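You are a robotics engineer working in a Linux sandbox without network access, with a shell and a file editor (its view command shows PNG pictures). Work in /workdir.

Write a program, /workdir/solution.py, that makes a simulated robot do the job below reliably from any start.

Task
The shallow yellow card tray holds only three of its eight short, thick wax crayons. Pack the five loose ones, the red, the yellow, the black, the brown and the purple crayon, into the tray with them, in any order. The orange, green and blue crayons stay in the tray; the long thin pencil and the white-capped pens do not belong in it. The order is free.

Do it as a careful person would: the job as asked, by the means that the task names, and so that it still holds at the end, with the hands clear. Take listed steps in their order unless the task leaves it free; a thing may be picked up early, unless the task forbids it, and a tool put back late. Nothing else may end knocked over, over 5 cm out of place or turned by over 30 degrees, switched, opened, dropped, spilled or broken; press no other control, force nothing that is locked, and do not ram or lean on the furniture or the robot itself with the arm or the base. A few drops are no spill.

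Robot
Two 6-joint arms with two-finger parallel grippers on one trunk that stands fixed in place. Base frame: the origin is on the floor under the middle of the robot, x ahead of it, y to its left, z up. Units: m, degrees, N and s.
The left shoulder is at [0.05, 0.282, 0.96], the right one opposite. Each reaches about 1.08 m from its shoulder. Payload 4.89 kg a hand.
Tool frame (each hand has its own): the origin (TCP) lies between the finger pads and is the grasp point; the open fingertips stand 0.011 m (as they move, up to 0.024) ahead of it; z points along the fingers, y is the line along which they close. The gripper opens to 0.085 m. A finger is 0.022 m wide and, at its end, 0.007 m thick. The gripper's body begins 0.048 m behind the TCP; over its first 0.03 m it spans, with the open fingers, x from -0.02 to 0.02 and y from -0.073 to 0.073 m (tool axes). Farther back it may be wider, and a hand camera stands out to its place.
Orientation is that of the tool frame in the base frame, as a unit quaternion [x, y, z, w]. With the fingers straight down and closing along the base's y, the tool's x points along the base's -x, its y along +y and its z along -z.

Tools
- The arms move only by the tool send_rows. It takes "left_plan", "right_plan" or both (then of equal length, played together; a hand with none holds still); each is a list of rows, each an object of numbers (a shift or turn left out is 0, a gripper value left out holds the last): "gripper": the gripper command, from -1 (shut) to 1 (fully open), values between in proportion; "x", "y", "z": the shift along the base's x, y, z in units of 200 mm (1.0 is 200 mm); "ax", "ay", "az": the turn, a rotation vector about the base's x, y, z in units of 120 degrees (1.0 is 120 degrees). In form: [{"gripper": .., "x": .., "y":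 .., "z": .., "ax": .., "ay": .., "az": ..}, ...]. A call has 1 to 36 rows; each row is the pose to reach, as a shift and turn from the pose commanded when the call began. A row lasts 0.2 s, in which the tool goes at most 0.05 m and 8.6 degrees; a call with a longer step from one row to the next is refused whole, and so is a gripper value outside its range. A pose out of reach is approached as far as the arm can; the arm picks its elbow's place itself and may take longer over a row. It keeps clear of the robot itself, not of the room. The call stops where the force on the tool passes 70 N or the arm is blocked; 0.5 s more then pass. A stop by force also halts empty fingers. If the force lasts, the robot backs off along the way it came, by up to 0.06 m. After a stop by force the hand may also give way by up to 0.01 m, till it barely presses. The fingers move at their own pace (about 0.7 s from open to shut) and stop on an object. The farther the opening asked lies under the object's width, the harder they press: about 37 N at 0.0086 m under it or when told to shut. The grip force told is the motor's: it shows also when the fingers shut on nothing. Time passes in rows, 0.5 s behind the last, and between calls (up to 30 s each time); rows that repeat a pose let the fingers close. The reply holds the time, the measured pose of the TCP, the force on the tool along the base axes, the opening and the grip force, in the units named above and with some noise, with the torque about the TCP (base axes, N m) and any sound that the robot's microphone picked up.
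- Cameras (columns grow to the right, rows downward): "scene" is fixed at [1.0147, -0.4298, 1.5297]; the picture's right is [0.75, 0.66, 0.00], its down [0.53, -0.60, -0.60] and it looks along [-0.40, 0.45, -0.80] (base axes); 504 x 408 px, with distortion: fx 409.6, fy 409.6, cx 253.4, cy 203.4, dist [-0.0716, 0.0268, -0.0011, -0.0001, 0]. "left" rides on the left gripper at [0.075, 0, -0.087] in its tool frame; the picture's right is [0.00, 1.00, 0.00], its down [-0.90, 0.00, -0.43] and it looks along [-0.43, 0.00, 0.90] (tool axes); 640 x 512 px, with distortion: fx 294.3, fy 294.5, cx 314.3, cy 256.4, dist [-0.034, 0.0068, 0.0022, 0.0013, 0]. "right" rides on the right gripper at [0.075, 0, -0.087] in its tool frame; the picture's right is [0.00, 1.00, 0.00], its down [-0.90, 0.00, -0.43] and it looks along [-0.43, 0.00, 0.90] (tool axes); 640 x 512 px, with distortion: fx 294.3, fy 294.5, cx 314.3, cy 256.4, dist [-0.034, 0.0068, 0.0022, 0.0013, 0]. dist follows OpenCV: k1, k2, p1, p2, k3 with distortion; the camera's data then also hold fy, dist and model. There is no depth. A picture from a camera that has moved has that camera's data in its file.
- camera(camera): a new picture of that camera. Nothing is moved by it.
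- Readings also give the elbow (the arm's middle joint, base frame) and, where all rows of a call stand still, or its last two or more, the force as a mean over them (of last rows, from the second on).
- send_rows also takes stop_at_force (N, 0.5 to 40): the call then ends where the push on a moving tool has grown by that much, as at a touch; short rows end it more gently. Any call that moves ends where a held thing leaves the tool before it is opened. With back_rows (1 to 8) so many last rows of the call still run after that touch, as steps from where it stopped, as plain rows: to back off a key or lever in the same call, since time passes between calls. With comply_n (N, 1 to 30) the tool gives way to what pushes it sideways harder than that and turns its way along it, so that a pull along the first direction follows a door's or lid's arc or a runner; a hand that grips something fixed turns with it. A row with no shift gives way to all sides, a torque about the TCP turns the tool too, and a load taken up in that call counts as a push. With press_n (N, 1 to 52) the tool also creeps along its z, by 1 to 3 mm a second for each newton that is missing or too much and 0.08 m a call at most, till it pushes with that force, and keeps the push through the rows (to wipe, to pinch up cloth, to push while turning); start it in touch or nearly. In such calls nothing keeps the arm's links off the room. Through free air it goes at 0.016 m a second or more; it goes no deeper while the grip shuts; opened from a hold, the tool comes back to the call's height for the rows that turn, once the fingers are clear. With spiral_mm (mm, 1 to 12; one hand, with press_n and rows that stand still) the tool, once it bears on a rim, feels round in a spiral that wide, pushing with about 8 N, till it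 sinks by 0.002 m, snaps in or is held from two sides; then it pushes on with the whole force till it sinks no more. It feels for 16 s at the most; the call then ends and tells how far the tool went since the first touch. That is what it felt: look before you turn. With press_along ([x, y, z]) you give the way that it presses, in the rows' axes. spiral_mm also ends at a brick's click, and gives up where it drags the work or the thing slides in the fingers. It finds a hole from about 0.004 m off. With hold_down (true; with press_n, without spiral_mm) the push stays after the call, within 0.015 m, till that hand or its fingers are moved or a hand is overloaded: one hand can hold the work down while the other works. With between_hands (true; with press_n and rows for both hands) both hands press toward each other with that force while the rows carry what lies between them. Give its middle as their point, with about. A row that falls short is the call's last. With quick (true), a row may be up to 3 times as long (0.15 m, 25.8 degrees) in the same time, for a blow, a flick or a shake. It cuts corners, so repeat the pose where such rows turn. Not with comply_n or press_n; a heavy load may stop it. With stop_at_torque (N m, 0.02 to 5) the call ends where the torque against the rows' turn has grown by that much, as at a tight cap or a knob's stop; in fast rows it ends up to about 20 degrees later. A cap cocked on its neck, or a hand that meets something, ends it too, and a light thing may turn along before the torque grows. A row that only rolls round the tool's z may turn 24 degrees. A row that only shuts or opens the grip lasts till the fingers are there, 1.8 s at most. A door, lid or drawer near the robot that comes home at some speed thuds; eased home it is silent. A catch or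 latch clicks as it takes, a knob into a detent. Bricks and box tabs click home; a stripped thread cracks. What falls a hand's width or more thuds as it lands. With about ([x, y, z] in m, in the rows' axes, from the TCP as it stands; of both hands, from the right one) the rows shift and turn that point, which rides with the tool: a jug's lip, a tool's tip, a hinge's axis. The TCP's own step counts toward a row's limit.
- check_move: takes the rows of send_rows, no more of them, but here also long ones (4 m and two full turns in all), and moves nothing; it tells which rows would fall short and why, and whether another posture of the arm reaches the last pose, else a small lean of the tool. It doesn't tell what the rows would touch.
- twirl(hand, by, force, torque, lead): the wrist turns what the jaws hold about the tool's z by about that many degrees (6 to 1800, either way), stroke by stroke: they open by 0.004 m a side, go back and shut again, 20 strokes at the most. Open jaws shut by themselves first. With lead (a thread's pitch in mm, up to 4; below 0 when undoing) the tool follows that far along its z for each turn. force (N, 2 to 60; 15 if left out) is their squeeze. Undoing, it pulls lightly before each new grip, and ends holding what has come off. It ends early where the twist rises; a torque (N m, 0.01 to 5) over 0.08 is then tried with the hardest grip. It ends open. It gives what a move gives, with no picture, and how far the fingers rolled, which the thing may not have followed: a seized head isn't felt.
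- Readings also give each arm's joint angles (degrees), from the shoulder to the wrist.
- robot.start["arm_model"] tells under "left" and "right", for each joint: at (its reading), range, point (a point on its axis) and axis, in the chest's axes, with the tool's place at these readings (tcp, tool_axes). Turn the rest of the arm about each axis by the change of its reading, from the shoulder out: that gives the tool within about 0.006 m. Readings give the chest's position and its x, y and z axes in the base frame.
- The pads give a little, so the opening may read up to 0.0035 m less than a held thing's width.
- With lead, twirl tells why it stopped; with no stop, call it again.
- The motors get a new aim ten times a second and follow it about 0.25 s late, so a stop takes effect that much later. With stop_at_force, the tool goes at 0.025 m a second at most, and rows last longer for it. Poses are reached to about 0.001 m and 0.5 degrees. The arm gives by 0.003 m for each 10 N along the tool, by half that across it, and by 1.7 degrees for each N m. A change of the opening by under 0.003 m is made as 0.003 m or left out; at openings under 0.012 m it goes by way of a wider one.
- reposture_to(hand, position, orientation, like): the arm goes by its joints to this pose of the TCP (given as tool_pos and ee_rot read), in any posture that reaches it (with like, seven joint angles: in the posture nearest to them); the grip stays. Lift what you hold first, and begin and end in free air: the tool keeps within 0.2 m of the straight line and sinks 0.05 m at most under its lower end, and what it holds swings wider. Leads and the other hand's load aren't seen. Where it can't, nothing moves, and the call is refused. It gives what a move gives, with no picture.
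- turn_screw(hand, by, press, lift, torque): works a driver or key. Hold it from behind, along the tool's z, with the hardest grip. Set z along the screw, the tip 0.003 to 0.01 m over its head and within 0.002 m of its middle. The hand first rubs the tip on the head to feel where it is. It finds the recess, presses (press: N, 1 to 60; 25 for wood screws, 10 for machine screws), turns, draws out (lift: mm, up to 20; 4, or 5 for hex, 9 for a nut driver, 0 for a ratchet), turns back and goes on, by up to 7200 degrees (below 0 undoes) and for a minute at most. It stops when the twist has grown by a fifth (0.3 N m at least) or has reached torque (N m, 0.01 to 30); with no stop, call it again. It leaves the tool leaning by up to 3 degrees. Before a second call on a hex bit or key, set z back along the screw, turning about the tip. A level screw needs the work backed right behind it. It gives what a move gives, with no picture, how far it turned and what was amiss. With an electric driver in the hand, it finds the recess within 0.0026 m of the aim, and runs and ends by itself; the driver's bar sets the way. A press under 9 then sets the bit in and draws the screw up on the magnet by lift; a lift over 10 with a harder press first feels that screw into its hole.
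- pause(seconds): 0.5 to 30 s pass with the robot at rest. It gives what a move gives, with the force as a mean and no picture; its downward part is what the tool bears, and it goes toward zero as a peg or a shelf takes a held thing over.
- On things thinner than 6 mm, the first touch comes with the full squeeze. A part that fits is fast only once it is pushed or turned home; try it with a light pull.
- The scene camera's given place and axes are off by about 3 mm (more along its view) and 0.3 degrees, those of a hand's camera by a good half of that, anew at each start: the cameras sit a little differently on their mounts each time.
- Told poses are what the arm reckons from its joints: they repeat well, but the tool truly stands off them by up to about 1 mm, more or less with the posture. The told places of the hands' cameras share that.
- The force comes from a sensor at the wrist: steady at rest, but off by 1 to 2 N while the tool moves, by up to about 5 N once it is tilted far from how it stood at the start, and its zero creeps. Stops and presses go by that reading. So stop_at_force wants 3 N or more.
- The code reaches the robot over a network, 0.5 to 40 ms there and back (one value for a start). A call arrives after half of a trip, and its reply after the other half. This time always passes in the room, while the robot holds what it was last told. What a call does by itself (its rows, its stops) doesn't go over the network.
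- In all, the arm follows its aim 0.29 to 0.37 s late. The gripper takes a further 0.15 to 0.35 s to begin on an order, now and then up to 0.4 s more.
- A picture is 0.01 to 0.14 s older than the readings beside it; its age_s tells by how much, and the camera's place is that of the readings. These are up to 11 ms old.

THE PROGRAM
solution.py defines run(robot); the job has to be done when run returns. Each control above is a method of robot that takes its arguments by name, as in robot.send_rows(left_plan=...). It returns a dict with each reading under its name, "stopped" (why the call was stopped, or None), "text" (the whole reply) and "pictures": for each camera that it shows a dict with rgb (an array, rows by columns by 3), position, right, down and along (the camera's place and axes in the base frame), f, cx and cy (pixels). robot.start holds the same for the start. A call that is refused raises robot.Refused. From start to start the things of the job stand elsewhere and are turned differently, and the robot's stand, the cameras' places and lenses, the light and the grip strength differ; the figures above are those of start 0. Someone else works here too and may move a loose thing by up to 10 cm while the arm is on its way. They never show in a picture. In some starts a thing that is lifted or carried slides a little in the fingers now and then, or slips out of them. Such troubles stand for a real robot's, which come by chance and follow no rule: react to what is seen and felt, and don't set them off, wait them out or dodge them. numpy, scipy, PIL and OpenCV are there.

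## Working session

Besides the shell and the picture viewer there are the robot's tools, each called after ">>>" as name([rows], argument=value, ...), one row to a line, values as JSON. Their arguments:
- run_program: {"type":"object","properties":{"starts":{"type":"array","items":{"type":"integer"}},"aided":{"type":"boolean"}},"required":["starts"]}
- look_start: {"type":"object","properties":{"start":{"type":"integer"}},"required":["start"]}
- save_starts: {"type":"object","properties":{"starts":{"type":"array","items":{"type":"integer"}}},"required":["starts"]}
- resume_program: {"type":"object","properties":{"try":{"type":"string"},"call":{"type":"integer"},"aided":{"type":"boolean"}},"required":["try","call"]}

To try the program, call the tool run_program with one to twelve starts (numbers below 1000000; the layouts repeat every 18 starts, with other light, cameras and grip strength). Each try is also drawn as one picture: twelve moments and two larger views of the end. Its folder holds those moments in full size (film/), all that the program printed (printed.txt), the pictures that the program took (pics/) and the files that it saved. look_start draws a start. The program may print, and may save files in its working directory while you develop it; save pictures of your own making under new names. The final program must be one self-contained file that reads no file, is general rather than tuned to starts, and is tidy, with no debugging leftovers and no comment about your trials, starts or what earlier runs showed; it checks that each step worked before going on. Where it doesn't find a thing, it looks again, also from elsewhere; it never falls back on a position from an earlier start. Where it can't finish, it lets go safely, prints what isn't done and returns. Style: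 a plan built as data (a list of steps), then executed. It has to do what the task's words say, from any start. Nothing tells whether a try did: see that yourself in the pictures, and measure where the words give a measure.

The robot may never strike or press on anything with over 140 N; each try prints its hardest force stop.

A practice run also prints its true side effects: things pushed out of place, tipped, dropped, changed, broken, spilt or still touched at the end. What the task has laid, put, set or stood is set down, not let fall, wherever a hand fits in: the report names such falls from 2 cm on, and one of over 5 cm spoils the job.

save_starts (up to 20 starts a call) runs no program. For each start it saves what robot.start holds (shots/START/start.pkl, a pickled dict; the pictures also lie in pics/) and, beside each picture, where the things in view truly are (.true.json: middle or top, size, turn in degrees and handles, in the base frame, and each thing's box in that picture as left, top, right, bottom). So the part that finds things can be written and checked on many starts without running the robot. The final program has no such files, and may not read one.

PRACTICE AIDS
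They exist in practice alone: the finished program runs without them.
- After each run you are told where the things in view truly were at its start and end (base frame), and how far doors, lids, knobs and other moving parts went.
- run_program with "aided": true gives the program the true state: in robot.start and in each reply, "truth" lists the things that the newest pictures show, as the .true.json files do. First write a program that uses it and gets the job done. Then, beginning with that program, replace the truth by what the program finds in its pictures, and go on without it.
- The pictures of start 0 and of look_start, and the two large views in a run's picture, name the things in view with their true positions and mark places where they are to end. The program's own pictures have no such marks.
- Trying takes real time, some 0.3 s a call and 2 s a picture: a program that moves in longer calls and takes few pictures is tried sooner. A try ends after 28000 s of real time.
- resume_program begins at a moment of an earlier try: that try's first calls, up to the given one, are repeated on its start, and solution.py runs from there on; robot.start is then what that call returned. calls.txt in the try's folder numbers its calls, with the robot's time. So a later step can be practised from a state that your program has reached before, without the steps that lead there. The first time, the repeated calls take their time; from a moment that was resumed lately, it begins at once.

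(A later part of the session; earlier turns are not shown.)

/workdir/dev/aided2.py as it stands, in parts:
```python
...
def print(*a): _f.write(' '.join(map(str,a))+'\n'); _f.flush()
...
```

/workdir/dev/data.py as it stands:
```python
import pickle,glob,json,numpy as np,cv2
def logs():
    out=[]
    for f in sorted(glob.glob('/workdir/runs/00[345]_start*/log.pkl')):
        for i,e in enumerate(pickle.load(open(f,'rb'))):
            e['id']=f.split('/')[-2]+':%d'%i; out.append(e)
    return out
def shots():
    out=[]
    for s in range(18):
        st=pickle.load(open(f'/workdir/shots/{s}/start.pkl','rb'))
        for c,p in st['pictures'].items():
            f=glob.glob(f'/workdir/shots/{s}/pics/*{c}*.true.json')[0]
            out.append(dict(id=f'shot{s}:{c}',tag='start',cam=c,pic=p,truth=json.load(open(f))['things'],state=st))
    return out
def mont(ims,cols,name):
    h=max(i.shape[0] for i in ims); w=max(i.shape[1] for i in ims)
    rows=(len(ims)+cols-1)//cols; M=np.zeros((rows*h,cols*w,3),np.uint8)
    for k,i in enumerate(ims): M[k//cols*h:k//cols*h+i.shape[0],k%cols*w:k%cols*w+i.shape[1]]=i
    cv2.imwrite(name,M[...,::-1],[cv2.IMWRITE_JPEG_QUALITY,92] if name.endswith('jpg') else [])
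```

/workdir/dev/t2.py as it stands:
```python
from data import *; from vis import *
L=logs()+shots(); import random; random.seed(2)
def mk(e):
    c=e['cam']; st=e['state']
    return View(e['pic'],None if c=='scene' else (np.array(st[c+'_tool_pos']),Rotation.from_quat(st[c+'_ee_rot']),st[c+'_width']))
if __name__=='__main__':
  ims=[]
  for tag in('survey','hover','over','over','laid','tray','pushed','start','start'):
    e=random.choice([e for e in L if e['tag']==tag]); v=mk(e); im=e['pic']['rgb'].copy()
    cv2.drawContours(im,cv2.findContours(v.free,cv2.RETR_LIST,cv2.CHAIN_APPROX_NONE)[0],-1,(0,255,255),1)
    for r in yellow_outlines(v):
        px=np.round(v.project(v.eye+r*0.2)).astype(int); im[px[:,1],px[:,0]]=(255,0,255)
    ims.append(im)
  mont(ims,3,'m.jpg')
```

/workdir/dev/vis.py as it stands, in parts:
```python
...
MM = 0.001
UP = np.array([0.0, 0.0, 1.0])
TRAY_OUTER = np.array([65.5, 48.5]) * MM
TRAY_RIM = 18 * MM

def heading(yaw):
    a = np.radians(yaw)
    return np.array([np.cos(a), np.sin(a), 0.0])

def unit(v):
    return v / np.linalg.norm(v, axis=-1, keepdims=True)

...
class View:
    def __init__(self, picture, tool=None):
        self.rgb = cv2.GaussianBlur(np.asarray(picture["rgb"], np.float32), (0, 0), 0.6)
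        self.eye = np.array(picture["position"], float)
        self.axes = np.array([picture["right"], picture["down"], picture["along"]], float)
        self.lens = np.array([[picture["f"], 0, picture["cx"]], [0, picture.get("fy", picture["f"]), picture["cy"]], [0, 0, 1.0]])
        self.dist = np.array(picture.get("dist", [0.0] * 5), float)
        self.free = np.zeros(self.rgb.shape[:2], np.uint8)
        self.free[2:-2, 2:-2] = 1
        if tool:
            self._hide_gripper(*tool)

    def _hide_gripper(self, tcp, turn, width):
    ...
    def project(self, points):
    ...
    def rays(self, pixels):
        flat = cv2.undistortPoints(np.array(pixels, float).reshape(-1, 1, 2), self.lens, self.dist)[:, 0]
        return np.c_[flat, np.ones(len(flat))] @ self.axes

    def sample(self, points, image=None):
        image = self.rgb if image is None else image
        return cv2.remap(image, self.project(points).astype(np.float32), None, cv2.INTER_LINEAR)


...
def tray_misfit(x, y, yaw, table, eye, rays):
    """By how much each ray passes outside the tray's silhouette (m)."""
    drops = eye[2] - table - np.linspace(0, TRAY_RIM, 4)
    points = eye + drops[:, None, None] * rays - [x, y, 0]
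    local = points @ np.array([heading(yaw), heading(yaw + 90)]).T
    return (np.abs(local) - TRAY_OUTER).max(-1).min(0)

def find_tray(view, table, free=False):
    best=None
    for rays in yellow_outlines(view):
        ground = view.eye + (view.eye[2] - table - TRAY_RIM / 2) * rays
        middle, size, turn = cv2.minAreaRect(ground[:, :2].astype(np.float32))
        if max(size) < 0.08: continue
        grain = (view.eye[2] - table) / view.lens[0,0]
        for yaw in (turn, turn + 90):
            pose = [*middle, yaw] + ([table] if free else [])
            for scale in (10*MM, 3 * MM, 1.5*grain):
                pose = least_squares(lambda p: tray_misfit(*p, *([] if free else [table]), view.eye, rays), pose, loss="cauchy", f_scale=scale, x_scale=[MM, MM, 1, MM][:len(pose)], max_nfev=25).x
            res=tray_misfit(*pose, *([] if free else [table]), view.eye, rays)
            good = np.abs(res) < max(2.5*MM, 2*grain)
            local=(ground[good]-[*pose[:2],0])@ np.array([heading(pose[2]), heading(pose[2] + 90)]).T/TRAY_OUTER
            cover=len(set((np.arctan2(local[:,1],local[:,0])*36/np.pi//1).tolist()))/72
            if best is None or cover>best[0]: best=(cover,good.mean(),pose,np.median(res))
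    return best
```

```bash
cd /workdir/dev; python - <<'E'
s=open('vis.py').read()
s=s.replace("TRAY_OUTER = np.array([65.5, 48.5]) * MM\nTRAY_RIM = 18 * MM","TRAY_OUTER = np.array([67.5, 50.2]) * MM\nTRAY_RIM = 17 * MM\nRADIUS=5*MM\nBAND_GAP=53.5*MM\nBAND_SHIFT=5.75*MM")
s=s.replace("""    drops = eye[2] - table - np.linspace(0, TRAY_RIM, 4)
    points = eye + drops[:, None, None] * rays - [x, y, 0]
""","""    level = np.linspace(0, 1, 4)[:, None, None]
    points = eye + (eye[2] - table - level * TRAY_RIM) * rays - [x, y, 0]
""").replace("(np.abs(local) - TRAY_OUTER).max(-1).min(0)","(np.abs(local) - TRAY_OUTER + (1 - level) * MM).max(-1).min(0)").replace("(10*MM, 3 * MM, 1.5*grain)","(10*MM, max(2*MM,2*grain))").replace("max(2.5*MM, 2*grain)","max(3*MM, 2*grain)")
s=s.replace("""        self.free[2:-2, 2:-2] = 1
""","""        self.free[2:-2, 2:-2] = 1
        self.tone = np.log(self.rgb + 12)
        self.white = self.tone.min(-1)
""")
s+='''

def band_pairs(view, height):
    """Places at this height where two white bands lie a crayon's band gap apart on an evenly coloured rod."""
    edge = view.rays([(u, v) for u in (0, view.rgb.shape[1]) for v in (0, view.rgb.shape[0])])
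    drop = view.eye[2] - height
    edge = np.clip(drop * edge[:, :2] / np.maximum(-edge[:, 2:], 0.01), -1.5 * drop, 1.5 * drop) + view.eye[:2]
    xs, ys = (np.arange(lo, hi, MM) for lo, hi in zip(edge.min(0), edge.max(0)))
    ground = np.stack(np.meshgrid(xs, ys, [height]), -1)[:, :, 0]
    white = cv2.GaussianBlur(view.sample(ground, view.white), (0, 0), 0.9)
    ridge = cv2.morphologyEx(white, cv2.MORPH_TOPHAT, np.ones((7, 7), np.uint8)) * view.sample(ground, view.free)
    rows, cols = np.nonzero((ridge == cv2.dilate(ridge, np.ones((3, 3), np.uint8))) & (ridge > 0.2))
    ridge_points = (ridge>0.2)
    rows, cols = np.nonzero(ridge_points & ((ridge >= cv2.dilate(ridge, np.ones((1, 5), np.uint8))) | (ridge >= cv2.dilate(ridge, np.ones((5, 1), np.uint8)))))
    spots = ground[rows, cols]
    # keep the short ridges' points with the direction across them
    turns = np.arange(0, 180, 15)
    best = np.zeros(len(spots)); way=np.zeros((len(spots),3))
    if len(spots)<2: return []
    spots=spots[np.argsort(-ridge[rows,cols])[:6000]]
    ways = np.array([heading(t) for t in turns])
    score = np.array([band_contrast(view, spots, np.tile(w,(len(spots),1))) for w in ways])
    best, way = score.max(0), ways[score.argmax(0)]
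    keep=[]
    cell={}
    for i in np.argsort(-best):
        if best[i]<0.15 or len(keep)>=900: break
        k=tuple((spots[i,:2]//(2*MM)).astype(int))
        if k not in cell: cell[k]=1; keep.append(i)
    spots,way=spots[keep],way[keep]
    if len(spots)<2: return []
    i, j = cKDTree(spots).query_pairs(BAND_GAP + 9 * MM, output_type="ndarray").T
    gap = np.linalg.norm(spots[i] - spots[j], axis=1); along = (spots[i] - spots[j]) / gap[:, None]
    fits = (gap > BAND_GAP - 5 * MM) & (np.abs((along * way[i]).sum(1)) > 0.6) & (np.abs((along * way[j]).sum(1)) > 0.6)
    i, j, along = i[fits], j[fits], along[fits]
    if not len(i): return []
    bands = np.minimum(band_contrast(view, spots[i], along), band_contrast(view, spots[j], along))
    o=np.argsort(-bands)[:5000]; o=o[bands[o]>0.12]; i,j,along,bands=i[o],j[o],along[o],bands[o]
    if not len(i): return []
    middle = (spots[i] + spots[j]) / 2
    body = view.sample(patch(middle, along, np.r_[-34,-21:22:6,34] * MM, np.array([-2.5, 0, 2.5]) * MM), view.tone)
    hue = body - body.mean(-1, keepdims=True)
    mottle = np.percentile(np.linalg.norm(hue - np.median(hue, 1, keepdims=True), axis=-1), 70, axis=1)
    score = np.minimum(bands, 1.0) - 2 * mottle
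    found = []
    for k in np.argsort(-score):
        if score[k] < 0.0 or len(found) >= 30: break
        if all(np.linalg.norm(middle[k] - m) > 5 * MM or abs(along[k] @ a) < 0.97 for m, a, _ in found):
            found.append((middle[k], along[k], score[k]))
    return found

def patch(middles, alongs, lengths, widths):
    across = np.cross(UP, alongs)
    s, t = (g.ravel() for g in np.meshgrid(lengths, widths))
    return middles[:, None] + s[:, None] * alongs[:, None] + t[:, None] * across[:, None]

def band_contrast(view, spots, alongs):
    white = view.sample(patch(spots, alongs, np.array([-3.5, 0, 3.5]) * MM, np.array([-2.5, -1, 1, 2.5]) * MM), view.white).reshape(-1, 4, 3)
    return (white[..., 1] - np.maximum(white[..., 0], white[..., 2])).mean(1)

STEP=0.5*MM
LENGTHS=np.arange(-110,111)*STEP
WIDTHS=np.arange(-20,21)*STEP
def unrolled(view, middle, along, rounded):
    facing = view.eye - middle
    facing = unit(facing - (facing @ along) * along)
    side = np.cross(facing, along)
    bulge = np.sqrt(np.maximum(0, RADIUS ** 2 - WIDTHS ** 2)) * rounded
    return middle + LENGTHS[:, None] * along + (WIDTHS[:, None] * side + bulge[:, None] * facing)[:, None], side

def peak(profile, places, allowed):
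    k = np.argmax(np.where(allowed, profile, -np.inf))
    a, b, c = profile[k - 1:k + 2]
    return places[k] + STEP * np.clip(0.5 * (c - a) / max(2 * b - a - c, 1e-6), -0.5, 0.5), b

def fit_crayon(view, middle, along, reach=7*MM):
    height=middle[2]
    for reach in (reach, 4 * MM, 3 * MM):
        points, side = unrolled(view, middle, along, True)
        white = view.sample(points, view.white)
        ridge = white - np.maximum(np.roll(white, 6, 1), np.roll(white, -6, 1))
        profile = cv2.GaussianBlur(ridge[np.abs(WIDTHS) < 2.6 * MM].mean(0)[None], (0, 0), 1.5)[0]
        tone = view.sample(unrolled(view, middle, along, False)[0], view.tone)
        ends, contrast, sharp = [], [], []
        for sign in (-1, 1):
            s, c = peak(profile, LENGTHS, np.abs(LENGTHS - sign * BAND_GAP / 2) < reach)
            section = tone[:, (sign * LENGTHS > 10 * MM) & (sign * LENGTHS < 34 * MM)].mean(1)
            change=np.roll(section, 2, 0) - np.roll(section, -2, 0)
            edge = np.sqrt(np.linalg.norm(change - 0.6*change.mean(-1,keepdims=True), axis=-1))
            band = np.maximum(0, ridge[:, np.abs(LENGTHS - s) < 2 * MM].max(1))
            fill=np.convolve(band/max(band.max(),0.1), np.ones(19) / 19, "same")
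            t, e = peak(np.roll(edge, 10) + np.roll(edge, -10) + 1.0*fill, WIDTHS, np.abs(WIDTHS) < 3.6 * MM)
            ray = middle + s * along + (t*s/(sign*22*MM) if 0 else t) * side - view.eye
            ends.append(view.eye + ray * (height - view.eye[2]) / ray[2]); contrast.append(c); sharp.append(e)
        middle, along, gap = (ends[0] + ends[1]) / 2, unit(ends[1] - ends[0]), np.linalg.norm(ends[1] - ends[0])
    points,side=unrolled(view, middle, along, True)
    rgb = view.sample(points); free=view.sample(points,view.free)
    core = np.abs(WIDTHS) < 3.1 * MM
    body = rgb[core][:, (np.abs(LENGTHS) < 34 * MM)&(np.abs(np.abs(LENGTHS)-gap/2)>3*MM)].reshape(-1, 3)
    bandc = np.mean([rgb[np.abs(WIDTHS)<2.1*MM][:,np.argmin(np.abs(LENGTHS-s*gap/2))].mean(0) for s in(-1,1)],0)
    hue=np.log(body+12); hue-=hue.mean(-1,keepdims=True)
    mottle=np.percentile(np.linalg.norm(hue-np.median(hue,0),axis=-1),70)
    tone = view.sample(unrolled(view, middle, along, False)[0], view.tone)
    return dict(middle=middle, along=along, gap=gap, contrast=min(contrast), sharp=min(sharp), body=np.median(body,0), band=bandc, mottle=mottle, free=free[core][:,np.abs(LENGTHS)<gap/2+2*MM].mean(), tone=tone)
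'''
open('vis.py','w').write(s)
E
cat > t7.py <<'E'
from t2 import *
import time,collections
from multiprocessing import Pool
cv2.setNumThreads(1)
CE=pickle.load(open('camerr.pkl','rb'))
def corrected(e):
    v=mk(e); k=(e['id'].split(':')[0],e['cam'])
    if k in CE:
        R=Rotation.from_quat(e['state'][e['cam']+'_ee_rot']); q=CE[k]; v.eye=v.eye+R.apply(q[:3]*MM); v.axes=Rotation.from_rotvec(R.apply(q[3:]),degrees=True).apply(v.axes)
    return v
def work(n):
    e=L[n]; v=corrected(e); t0=time.time(); out=[]
    T=[o for o in e['truth'] if o['name']=='wax crayon']
    for m,a,sc in band_pairs(v,0.766):
        f=fit_crayon(v,m,a); f['score']=sc; f['n']=n; f['truth']=None
        for k,o in enumerate(T):
            d=heading(o['yaw']+90); c=np.array(o['centre']); w=f['middle']-c
            if abs(w@np.cross(UP,d))<(0.004 if e['tag']!='start' else .008) and abs(w@d)<0.012 and abs(d@f['along'])>0.98: f['truth']=k
        out.append(f)
    vis=[]
    for k,o in enumerate(T):
        d=heading(o['yaw']+90); c=np.array(o['centre']); P=(c+np.linspace(-.036,.036,20)[:,None]*d)[None]
        w=c-v.eye
        if v.sample(P,v.free).min()>0 and np.abs(w[:2]).max()<-1.3*w[2]: vis.append(k)
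    return n,out,vis,time.time()-t0
if __name__=='__main__':
    N=[n for n,e in enumerate(L) if e['tag'] in('survey','hover','tray','start') and e['cam']!='scene']
    R=Pool(2).map(work,N); pickle.dump(R,open('det.pkl','wb'))
    print('time',np.mean([r[3] for r in R]),max(r[3] for r in R))
    C=collections.Counter()
    for n,out,vis,_ in R:
        got={f['truth'] for f in out}; t=L[n]['tag']; C[t,'vis']+=len(vis); C[t,'miss']+=len(set(vis)-got); C[t,'fp']+=sum(f['truth'] is None for f in out)
    print(sorted(C.items()))
E
time python t7.py
```

```text
time 0.17510166247685752 0.3843245506286621
[(('hover', 'fp'), 303), (('hover', 'miss'), 27), (('hover', 'vis'), 362), (('start', 'fp'), 70), (('start', 'miss'), 46), (('start', 'vis'), 173), (('survey', 'fp'), 150), (('survey', 'miss'), 1), (('survey', 'vis'), 229), (('tray', 'fp'), 1170), (('tray', 'miss'), 3), (('tray', 'vis'), 717)]
real	0m32.698s
user	0m57.549s
sys	0m4.769s
```

```bash
cd /workdir/dev; python -c "import matplotlib; print(matplotlib.__version__)"; cat > t8.py <<'E'
from t7 import *
R=pickle.load(open('det.pkl','rb'))
TP=[];FP=[]
for n,out,vis,_ in R:
    seen=set()
    for f in out:
        if f['truth'] is None: FP.append(f)
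        elif f['truth'] not in seen and f['truth'] in vis: seen.add(f['truth']); TP.append(f)
np.set_printoptions(suppress=True,precision=3,linewidth=160)
for k in('score','gap','contrast','sharp','mottle','free'):
    print(k,np.percentile([f[k] for f in TP],[0,1,5,50,95,99,100]),np.percentile([f[k] for f in FP],[0,5,25,50,75,95,100]))
im=np.full((900,1800,3),128,np.uint8)
for f in TP:
    t=np.log(f['body']+12); w=np.log(f['band']+12)
    x=(t[0]-t[1]); y=(t[0]+t[1])/2-t[2]; z=t.max()-w.mean()
    cv2.circle(im,(int(450+x*250),int(550-y*250)),3,f['body'].tolist(),-1)
    cv2.circle(im,(int(1350+x*250),int(200-z*300)),3,f['body'].tolist(),-1)
for g in np.arange(-1.5,2.1,.5):
    for ox in(450,1350): cv2.putText(im,str(g),(int(ox+g*250),890),0,.5,(255,255,255))
    cv2.putText(im,str(g),(0,int(550-g*250)),0,.5,(255,255,255)); cv2.putText(im,str(-g),(900,int(200+g*300)),0,.5,(255,255,255))
cv2.imwrite('m.jpg',im[...,::-1])
for n,out,vis,_ in R:
    m=set(vis)-{f['truth'] for f in out}
    if m and L[n]['tag']!='start': 
        T=[o for o in L[n]['truth'] if o['name']=='wax crayon']; print(L[n]['id'],L[n]['tag'],[(T[k]['centre'][2],np.round(mk(L[n]).project(np.array(T[k]['centre'])))) for k in m])
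E
python t8.py
```

```text
score [0.001 0.045 0.168 0.804 0.96  0.975 0.986] [0.    0.022 0.095 0.185 0.315 0.533 0.974]
gap [0.048 0.053 0.053 0.054 0.054 0.055 0.056] [0.047 0.048 0.053 0.056 0.058 0.06  0.061]
contrast [-0.064  0.125  0.228  0.732  0.97   1.02   1.142] [-1.168 -0.082  0.097  0.243  0.449  0.76   0.925]
sharp [1.204 1.43  1.649 2.223 2.62  2.786 3.363] [0.2   0.758 1.054 1.183 1.516 1.869 2.631]
mottle [0.008 0.013 0.02  0.076 0.237 0.357 0.437] [0.012 0.023 0.043 0.093 0.306 0.543 0.954]
free [0.878 1.    1.    1.    1.    1.    1.   ] [0.319 0.976 1.    1.    1.    1.    1.   ]
003_start17:2 hover [(0.767, array([472., 286.])), (0.767, array([488., 288.]))]
003_start6:2 hover [(0.765, array([556., 225.])), (0.765, array([436., 224.]))]
003_start6:22 hover [(0.767, array([ 77., 313.]))]
004_start3:1 survey [(0.767, array([459., 208.]))]
004_start3:2 hover [(0.765, array([545., 259.]))]
004_start3:14 hover [(0.765, array([313., 258.]))]
004_start3:19 tray [(0.767, array([335., 241.])), (0.767, array([227., 242.]))]
004_start3:20 hover [(0.767, array([542., 336.])), (0.767, array([514., 254.]))]
004_start6:2 hover [(0.765, array([557., 225.])), (0.765, array([435., 224.]))]
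004_start6:31 tray [(0.767, array([345., 296.]))]
004_start8:8 hover [(0.767, array([587., 286.])), (0.767, array([604., 285.]))]
004_start9:2 hover [(0.765, array([544., 259.]))]
004_start9:8 hover [(0.765, array([429., 259.]))]
005_start1:2 hover [(0.767, array([582., 338.]))]
005_start1:14 hover [(0.767, array([ 62., 337.]))]
005_start10:8 hover [(0.767, array([521., 320.])), (0.767, array([535., 321.])), (0.767, array([548., 324.]))]
005_start15:2 hover [(0.767, array([ 24., 207.]))]
005_start16:2 hover [(0.767, array([ 26., 163.]))]
005_start2:14 hover [(0.767, array([564., 360.]))]
005_start24:14 hover [(0.767, array([526., 288.])), (0.767, array([540., 290.]))]
005_start24:26 hover [(0.767, array([ 39., 333.]))]
005_start35:2 hover [(0.767, array([474., 296.]))]Traceback (most recent call last):
  File "<string>", line 1, in <module>
    import matplotlib; print(matplotlib.__version__)
    ^^^^^^^^^^^^^^^^^
ModuleNotFoundError: No module named 'matplotlib'
```

View /workdir/dev/m.jpg

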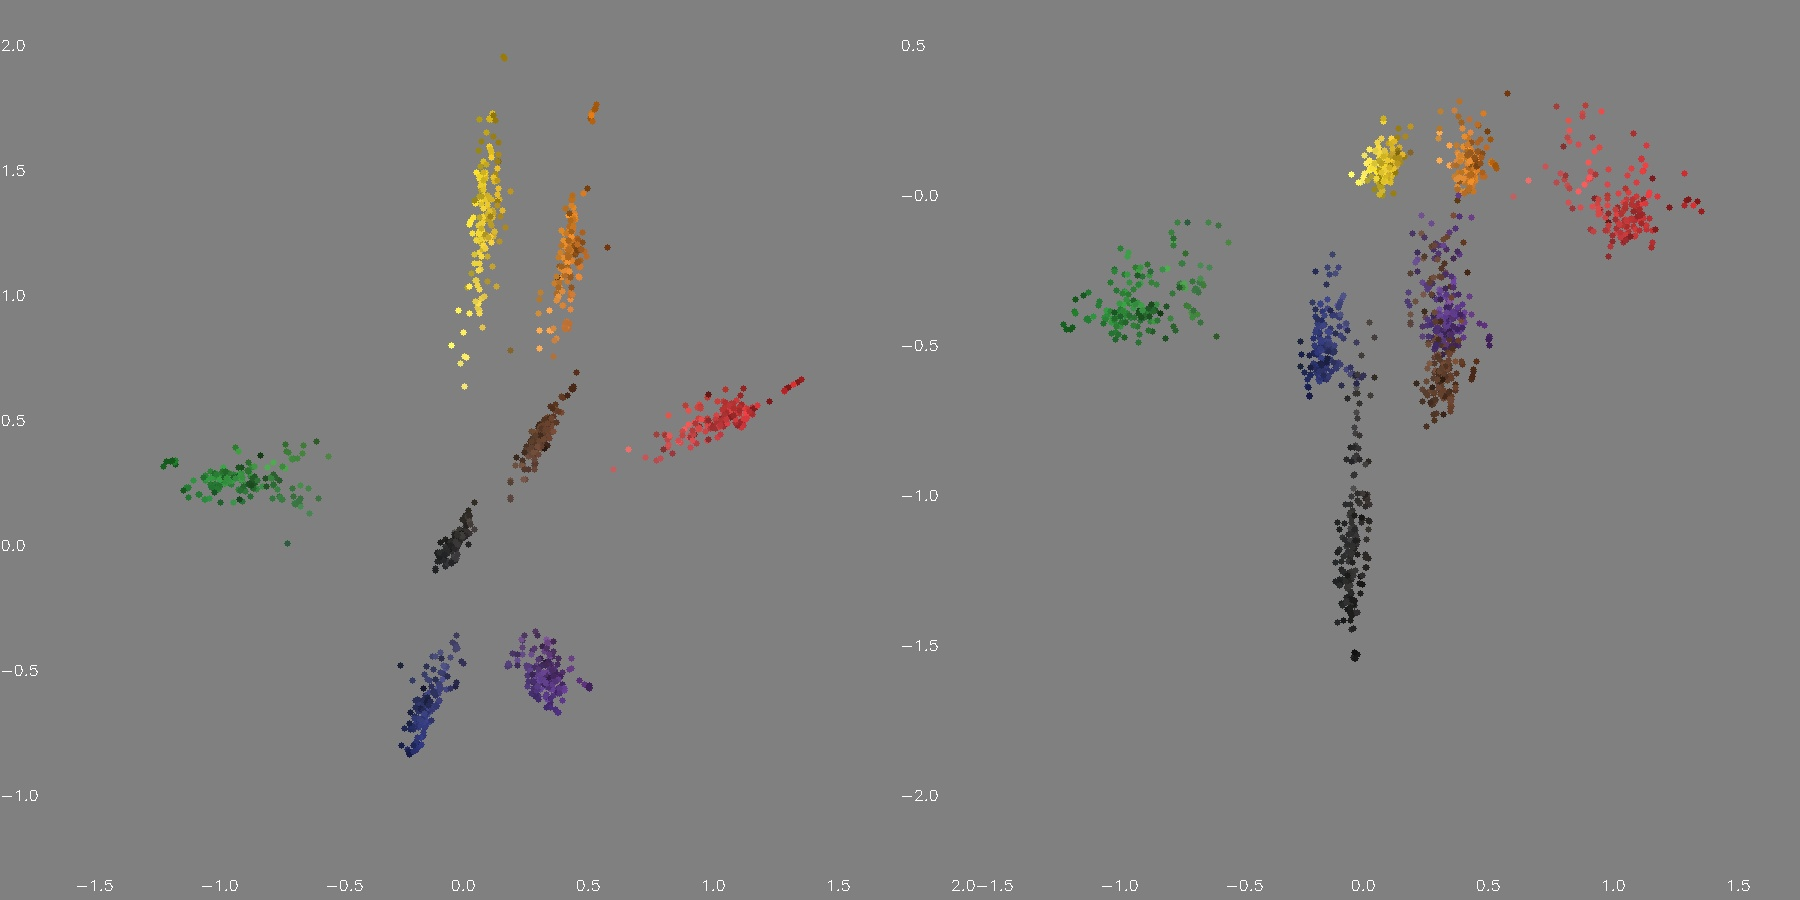

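```bash
cd /workdir/dev; cat > t9.py <<'E'
from t7 import *
import sys
ims=[]
for i in sys.argv[1:]:
    n=[k for k,e in enumerate(L) if e['id']==i][0]; e=L[n]; v=corrected(e); _,out,vis,_=work(n); im=cv2.resize(e['pic']['rgb'][60:400],None,fx=1.5,fy=1.5)
    for f in out:
        p=(v.project(np.array([f['middle']+s*f['gap']/2*f['along'] for s in(-1,1)]))-[0,60])*1.5
        cv2.line(im,*[tuple(q) for q in p.astype(int).tolist()],(0,255,255) if f['truth'] is not None else (255,0,255),1)
    ims.append(im)
mont(ims,2,'m.jpg')
E
python t9.py 004_start3:14 004_start3:19 004_start6:31 004_start6:2 005_start13:7 004_start3:1
```

```text
(no output)
```

View /workdir/dev/m.jpg

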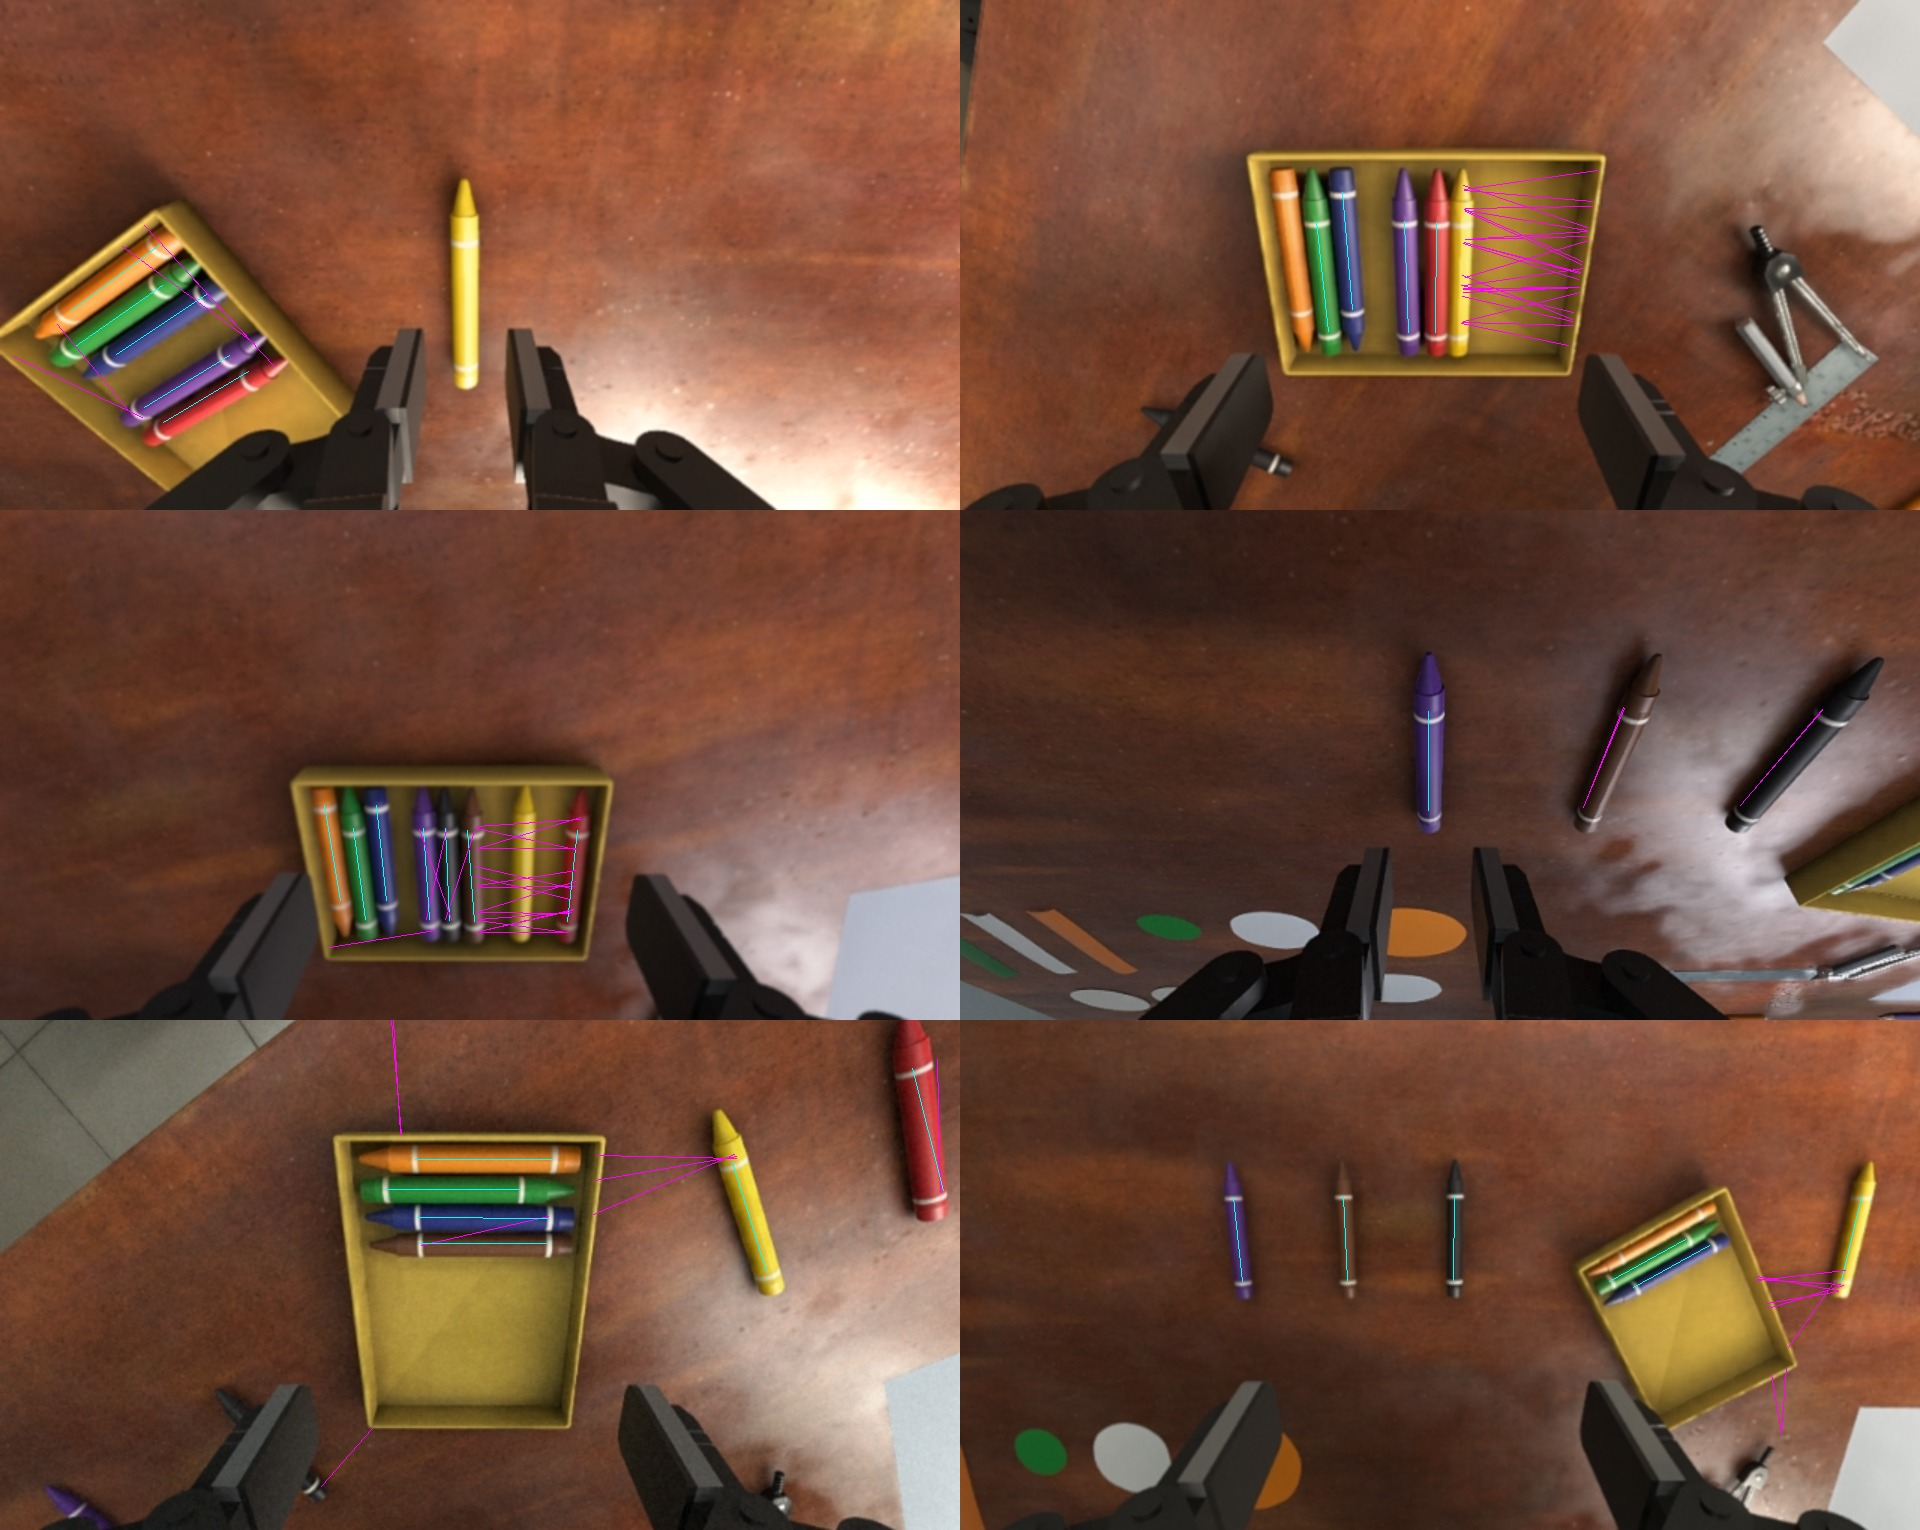

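```bash
cd /workdir/dev; python - <<'E'
s=open('vis.py').read()
s=s[:s.index('def band_pairs')]+'''
def shifted(image, along=0, across=0):
    return np.roll(image, (across, along), (0, 1))

def ridges(white, spread):
    before, after = shifted(white, spread), shifted(white, -spread)
    return white - 0.75 * np.maximum(before, after) - 0.25 * np.minimum(before, after)

def rod_places(view, height):
    """Places at this height that look like a thick rod with two white bands, likeliest first."""
    drop = view.eye[2] - height
    gaze = view.rays([view.lens[:2, 2]])[0]
    centre = view.eye + drop * gaze / -gaze[2] * [0.6, 0.6, 1]
    half = int(min(1.2 * drop, 0.36) / MM)
    steps = np.arange(-half, half + 1) * MM
    ground = centre + np.stack(np.meshgrid(steps, steps, [0]), -1)[:, :, 0]
    layers = cv2.GaussianBlur(view.sample(ground, np.dstack([view.tone, view.free.astype(np.float32)])), (0, 0), 0.6)
    best, best_yaw = np.zeros((2,) + layers.shape[:2], np.float32)
    places=[]
    for yaw in range(0, 180, 5):
        turn = cv2.getRotationMatrix2D((half, half), yaw, 1)
        red, green, blue, free = cv2.split(cv2.warpAffine(layers, turn, layers.shape[:2]))
        band = cv2.blur(np.clip(ridges(np.minimum(np.minimum(red, green), blue), 3), -0.1, 0.6), (1, 7))
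        band = np.maximum(cv2.dilate(band, np.ones((1, 3), np.uint8)), 0) + 0.01
        edge = np.sqrt(sum(cv2.blur(np.clip(shifted(c, 0, 1) - shifted(c, 0, -1),-0.5,0.5), (61, 1)) ** 2 for c in (red, green, blue)))
        edge = cv2.dilate(edge, np.ones((3, 1), np.uint8)) + 0.01
        score = (shifted(band, 27) * shifted(band, -27) * np.sqrt(shifted(edge, 0, 5) * shifted(edge, 0, -5))) ** (1/3) * (cv2.blur(free, (57, 5)) > 0.9)
        rows, cols = np.nonzero((score > 0.1) & (score == cv2.dilate(score, np.ones((5, 11), np.uint8))))
        places += [(score[r, c], centre + ((c - half) * heading(yaw) + (r - half) * heading(yaw + 90)) * MM, heading(yaw)) for r, c in zip(rows, cols)]
    kept = []
    for score, middle, along in sorted(places, key=lambda p: -p[0])[:600]:
        if all(np.linalg.norm(middle - m) > 6 * MM or abs(along @ a) < 0.95 for m, a, _ in kept):
            kept.append((middle, along, score))
    return kept[:30]
band_pairs=rod_places

'''+s[s.index('STEP=0.5*MM'):]
s=s.replace("ridge = white - np.maximum(np.roll(white, 6, 1), np.roll(white, -6, 1))","ridge = ridges(white, 6)")
s=s.replace("ridge[np.abs(WIDTHS) < 2.6 * MM]","ridge[np.abs(WIDTHS) < 3.6 * MM]")
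s=s.replace("fill=np.convolve(band/max(band.max(),0.1),","fill=np.convolve(np.minimum(1,2*band/max(band[10:31].max(),0.2)),")
open('vis.py','w').write(s)
E
time python t7.py; python t8.py
```

```text
time 0.7539894517262776 1.4882488250732422
[(('hover', 'fp'), 2850), (('hover', 'miss'), 31), (('hover', 'vis'), 362), (('start', 'fp'), 945), (('start', 'miss'), 53), (('start', 'vis'), 173), (('survey', 'fp'), 1032), (('survey', 'miss'), 0), (('survey', 'vis'), 229), (('tray', 'fp'), 2495), (('tray', 'miss'), 0), (('tray', 'vis'), 717)]
score [0.151 0.19  0.326 0.595 0.673 0.687 0.688] [0.116 0.136 0.169 0.228 0.289 0.387 0.656]
gap [0.051 0.053 0.053 0.054 0.054 0.055 0.06 ] [0.045 0.048 0.051 0.054 0.056 0.059 0.066]
contrast [-0.102  0.076  0.229  0.766  1.006  1.061  1.176] [-0.833 -0.152  0.001  0.03   0.215  0.532  0.921]
sharp [0.881 1.592 1.8   2.394 2.782 2.916 3.543] [0.    0.423 0.825 1.375 1.677 2.107 3.173]
mottle [0.008 0.013 0.019 0.077 0.243 0.363 0.437] [0.    0.021 0.065 0.27  0.552 0.761 1.186]
free [0.906 1.    1.    1.    1.    1.    1.   ] [0.166 0.826 0.983 1.    1.    1.    1.   ]
003_start17:2 hover [(0.767, array([472., 286.])), (0.767, array([488., 288.]))]
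003_start6:2 hover [(0.765, array([556., 225.])), (0.765, array([436., 224.]))]
003_start6:22 hover [(0.767, array([ 60., 310.]))]
004_start6:2 hover [(0.765, array([435., 224.]))]
004_start6:20 hover [(0.767, array([ 61., 310.]))]
004_start8:8 hover [(0.767, array([604., 285.]))]
004_start9:2 hover [(0.765, array([544., 259.]))]
004_start9:20 hover [(0.767, array([ 67., 271.]))]
005_start1:2 hover [(0.767, array([582., 338.]))]
005_start1:14 hover [(0.767, array([ 62., 337.])), (0.767, array([ 49., 341.]))]
005_start1:20 hover [(0.767, array([576., 317.])), (0.767, array([504., 334.]))]
005_start10:8 hover [(0.767, array([561., 327.])), (0.767, array([521., 320.])), (0.767, array([535., 321.])), (0.767, array([548., 324.]))]
005_start10:20 hover [(0.767, array([ 34., 354.]))]
005_start15:2 hover [(0.767, array([ 24., 207.]))]
005_start16:2 hover [(0.767, array([ 26., 163.]))]
005_start2:14 hover [(0.767, array([564., 360.]))]
005_start24:14 hover [(0.767, array([526., 288.])), (0.767, array([540., 290.]))]
005_start24:20 hover [(0.767, array([ 50., 316.]))]
005_start24:26 hover [(0.767, array([ 54., 336.])), (0.767, array([ 39., 333.]))]
005_start27:20 hover [(0.767, array([ 69., 283.]))]
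005_start35:2 hover [(0.767, array([474., 296.]))]
005_start35:20 hover [(0.767, array([ 72., 317.]))]
real	2m10.434s
user	3m51.192s
sys	0m5.704s
```

```bash
cd /workdir/dev; cat > t10.py <<'E'
from t7 import *
R=pickle.load(open('det.pkl','rb'))
np.set_printoptions(suppress=True,precision=3,linewidth=160)
HUES={"red":(1.05,0.52),"yellow":(0.09,1.35),"black":(-0.03,0.0),"brown":(0.31,0.44),"purple":(0.33,-0.52),"orange":(0.43,1.2),"green":(-0.93,0.28),"blue":(-0.15,-0.66)}
def name(f):
    r,g,b=np.log(f['body']+12); h=np.array([r-g,(r+g)/2-b]); P=np.array(list(HUES.values()))
    k=np.clip(P@h/(P*P).sum(1),0.55,1.45); d=np.linalg.norm(h-k[:,None]*P,axis=1)
    bright=max(r,g,b)-np.log(f['band']+12).mean()
    d=d+0.1*np.abs(np.log(k))*(np.arange(8)!=2)
    i=d.argmin(); return list(HUES)[i],d[i],bright
def box(tone,s0,s1,t0,t1): 
    return tone[(WIDTHS>=min(t0,t1)*MM-1e-6)&(WIDTHS<=max(t0,t1)*MM+1e-6)][:,(LENGTHS>=min(s0,s1)*MM)&(LENGTHS<=max(s0,s1)*MM)].mean((0,1))
def feats(f):
    T=f['tone']; nrm=np.linalg.norm
    side=np.array([[max(nrm(box(T,s,s+20,k*(t-1.5),k*(t-0.5))-box(T,s,s+20,k*(t+0.5),k*(t+1.5))) for t in(4,5,6)) for s in(-30,-10,10)] for k in(-1,1)])
    body=np.log(f['body']+12); tip=[]
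    for sg in(-1,1):
        c=[]
        for t in(-1,0,1):
            i=box(T,sg*41.5,sg*45.5,t-1,t+1); d=[i-box(T,sg*41.5,sg*45.5,t+k*3.5,t+k*4.5) for k in(-1,1)]
            w=i-body
            c.append(np.sqrt(max(0,d[0]@d[1]))-0.5*nrm(w-w.mean()))
        tip.append(max(c))
    f['side']=np.exp(np.log(side+0.02).mean()); f['sidemin']=side.min(); f['tip']=tip[1]-tip[0]; f['cone']=max(tip)
    f['name'],f['cd'],f['bright']=name(f)
if __name__=='__main__':
  TP=[];FP=[]
  for n,out,vis,_ in R:
    seen=set(); T=[o for o in L[n]['truth'] if o['name']=='wax crayon']
    for f in out:
        feats(f); f['id']=L[n]['id']; f['tag']=L[n]['tag']; del f['tone']
        if f['truth'] is None: FP.append(f)
        elif f['truth'] not in seen and f['truth'] in vis:
            seen.add(f['truth']); TP.append(f); o=T[f['truth']]; w=np.array(o['centre'])-f['middle']; f['off']=w@f['along']; f['lat']=w@np.cross(UP,f['along'])
            f['ang']=np.degrees(np.arcsin(np.cross(heading(o['yaw']+90),f['along'])[2]))
  pickle.dump((R,TP,FP),open('det2.pkl','wb'))
  for k in('score','gap','contrast','side','sidemin','cone','cd','mottle','free'):
    print(k,np.percentile([f[k] for f in TP],[0,1,5,50,95,99,100]),np.percentile([f[k] for f in FP],[0,5,25,50,75,95,100]))
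  for tag in('survey','hover','tray'):
    A=[f for f in TP if f['tag']==tag]
    print(tag,len(A),'off',np.percentile([abs(f['off'])*1000 for f in A],[0,5,50,95,100]),'lat',np.percentile([abs(f['lat'])*1000 for f in A],[50,95,99,100]),'ang',np.percentile([abs(f['ang']) for f in A],[50,95,99,100]),'tipmargin',np.percentile([f['tip']*np.sign(f['off']) for f in A],[0,1,2,5,50]))
    print([(f['id'],f['name'],round(f['tip']*np.sign(f['off']),2)) for f in A if f['tip']*np.sign(f['off'])<0.03][:12])
  for c in HUES: print(c,len([f for f in TP if f['name']==c]),np.percentile([f['bright'] for f in TP if f['name']==c],[0,1,5,50,95,99,100]),np.percentile([f['contrast'] for f in TP if f['name']==c],[0,1,5,50]),np.percentile([f['side'] for f in TP if f['name']==c],[0,1,5,50]))
E
time python t10.py
```

```text
score [0.151 0.19  0.326 0.595 0.673 0.687 0.688] [0.116 0.136 0.169 0.228 0.289 0.387 0.656]
gap [0.051 0.053 0.053 0.054 0.054 0.055 0.06 ] [0.045 0.048 0.051 0.054 0.056 0.059 0.066]
contrast [-0.102  0.076  0.229  0.766  1.006  1.061  1.176] [-0.833 -0.152  0.001  0.03   0.215  0.532  0.921]
side [0.174 0.261 0.354 0.827 1.614 1.972 3.248] [0.027 0.068 0.127 0.22  0.404 0.826 2.518]
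sidemin [0.042 0.132 0.213 0.589 1.251 1.681 2.102] [0.    0.008 0.021 0.042 0.128 0.372 1.564]
cone [-0.172 -0.059  0.186  0.767  1.662  2.362  3.971] [-0.56  -0.235 -0.062  0.007  0.295  0.946  4.027]
cd [0.002 0.005 0.012 0.049 0.149 0.2   0.305] [0.001 0.033 0.081 0.117 0.16  0.269 0.576]
mottle [0.008 0.013 0.019 0.077 0.243 0.363 0.437] [0.    0.021 0.065 0.27  0.552 0.761 1.186]
free [0.906 1.    1.    1.    1.    1.    1.   ] [0.166 0.826 0.983 1.    1.    1.    1.   ]
survey 229 off [4.224 4.624 5.82  6.939 7.417] lat [0.523 2.081 2.435 3.7  ] ang [ 0.177  0.595  5.652 10.021] tipmargin [-0.148  0.177  0.338  0.425  0.983]
[('003_start5:0', 'brown', np.float64(-0.11)), ('005_start12:0', 'orange', np.float64(-0.15))]
hover 331 off [ 3.313  4.271  5.545  7.387 11.793] lat [0.681 2.216 3.3   5.104] ang [ 0.165  1.24   6.393 10.936] tipmargin [-0.704 -0.346 -0.193  0.187  0.962]
[('003_start17:17', 'red', np.float64(-0.07)), ('003_start6:22', 'black', np.float64(-0.35)), ('003_start6:22', 'brown', np.float64(-0.21)), ('003_start6:22', 'purple', np.float64(-0.35)), ('004_start3:14', 'red', np.float64(-0.3)), ('004_start6:20', 'black', np.float64(-0.34)), ('004_start7:14', 'orange', np.float64(0.03)), ('004_start8:20', 'brown', np.float64(-0.12)), ('004_start9:20', 'black', np.float64(-0.18)), ('005_start10:14', 'purple', np.float64(-0.1)), ('005_start12:8', 'orange', np.float64(-0.38)), ('005_start15:8', 'orange', np.float64(-0.7))]
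tray 717 off [3.72  5.433 6.375 7.059 8.177] lat [0.481 1.84  2.91  3.932] ang [0.201 0.811 3.285 8.001] tipmargin [-0.064  0.082  0.138  0.354  1.199]
[('003_start6:26', 'red', np.float64(-0.06)), ('003_start7:16', 'brown', np.float64(-0.0)), ('004_start6:13', 'red', np.float64(0.03)), ('005_start11:13', 'orange', np.float64(0.01)), ('005_start13:13', 'red', np.float64(-0.06))]
red 165 [-0.188 -0.154 -0.13  -0.025  0.222  0.278  0.362] [0.068 0.077 0.148 0.741] [0.234 0.253 0.288 0.66 ]
yellow 179 [0.015 0.021 0.052 0.109 0.205 0.266 0.476] [-0.102  0.047  0.095  0.67 ] [0.512 0.545 0.62  0.967]
black 194 [-1.53  -1.525 -1.389 -1.165 -0.652 -0.374  0.094] [-0.011  0.129  0.285  0.863] [0.204 0.241 0.287 0.46 ]
brown 165 [-0.755 -0.721 -0.687 -0.569 -0.15   0.006  0.217] [0.082 0.119 0.171 0.79 ] [0.174 0.234 0.286 0.546]
purple 173 [-0.517 -0.494 -0.486 -0.399 -0.137 -0.021  0.357] [0.078 0.123 0.226 0.765] [0.315 0.34  0.416 0.83 ]
orange 169 [-0.002  0.02   0.046  0.116  0.251  0.331  0.343] [0.056 0.157 0.263 0.708] [0.269 0.468 0.563 1.113]
green 173 [-0.476 -0.462 -0.439 -0.368 -0.163 -0.074 -0.063] [0.153 0.236 0.376 0.77 ] [0.514 0.537 0.652 1.055]
blue 179 [-0.656 -0.651 -0.6   -0.511 -0.314 -0.102  0.468] [0.001 0.155 0.378 0.831] [0.489 0.533 0.591 0.85 ]
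real	0m13.690s
user	0m12.333s
sys	0m1.252s
```

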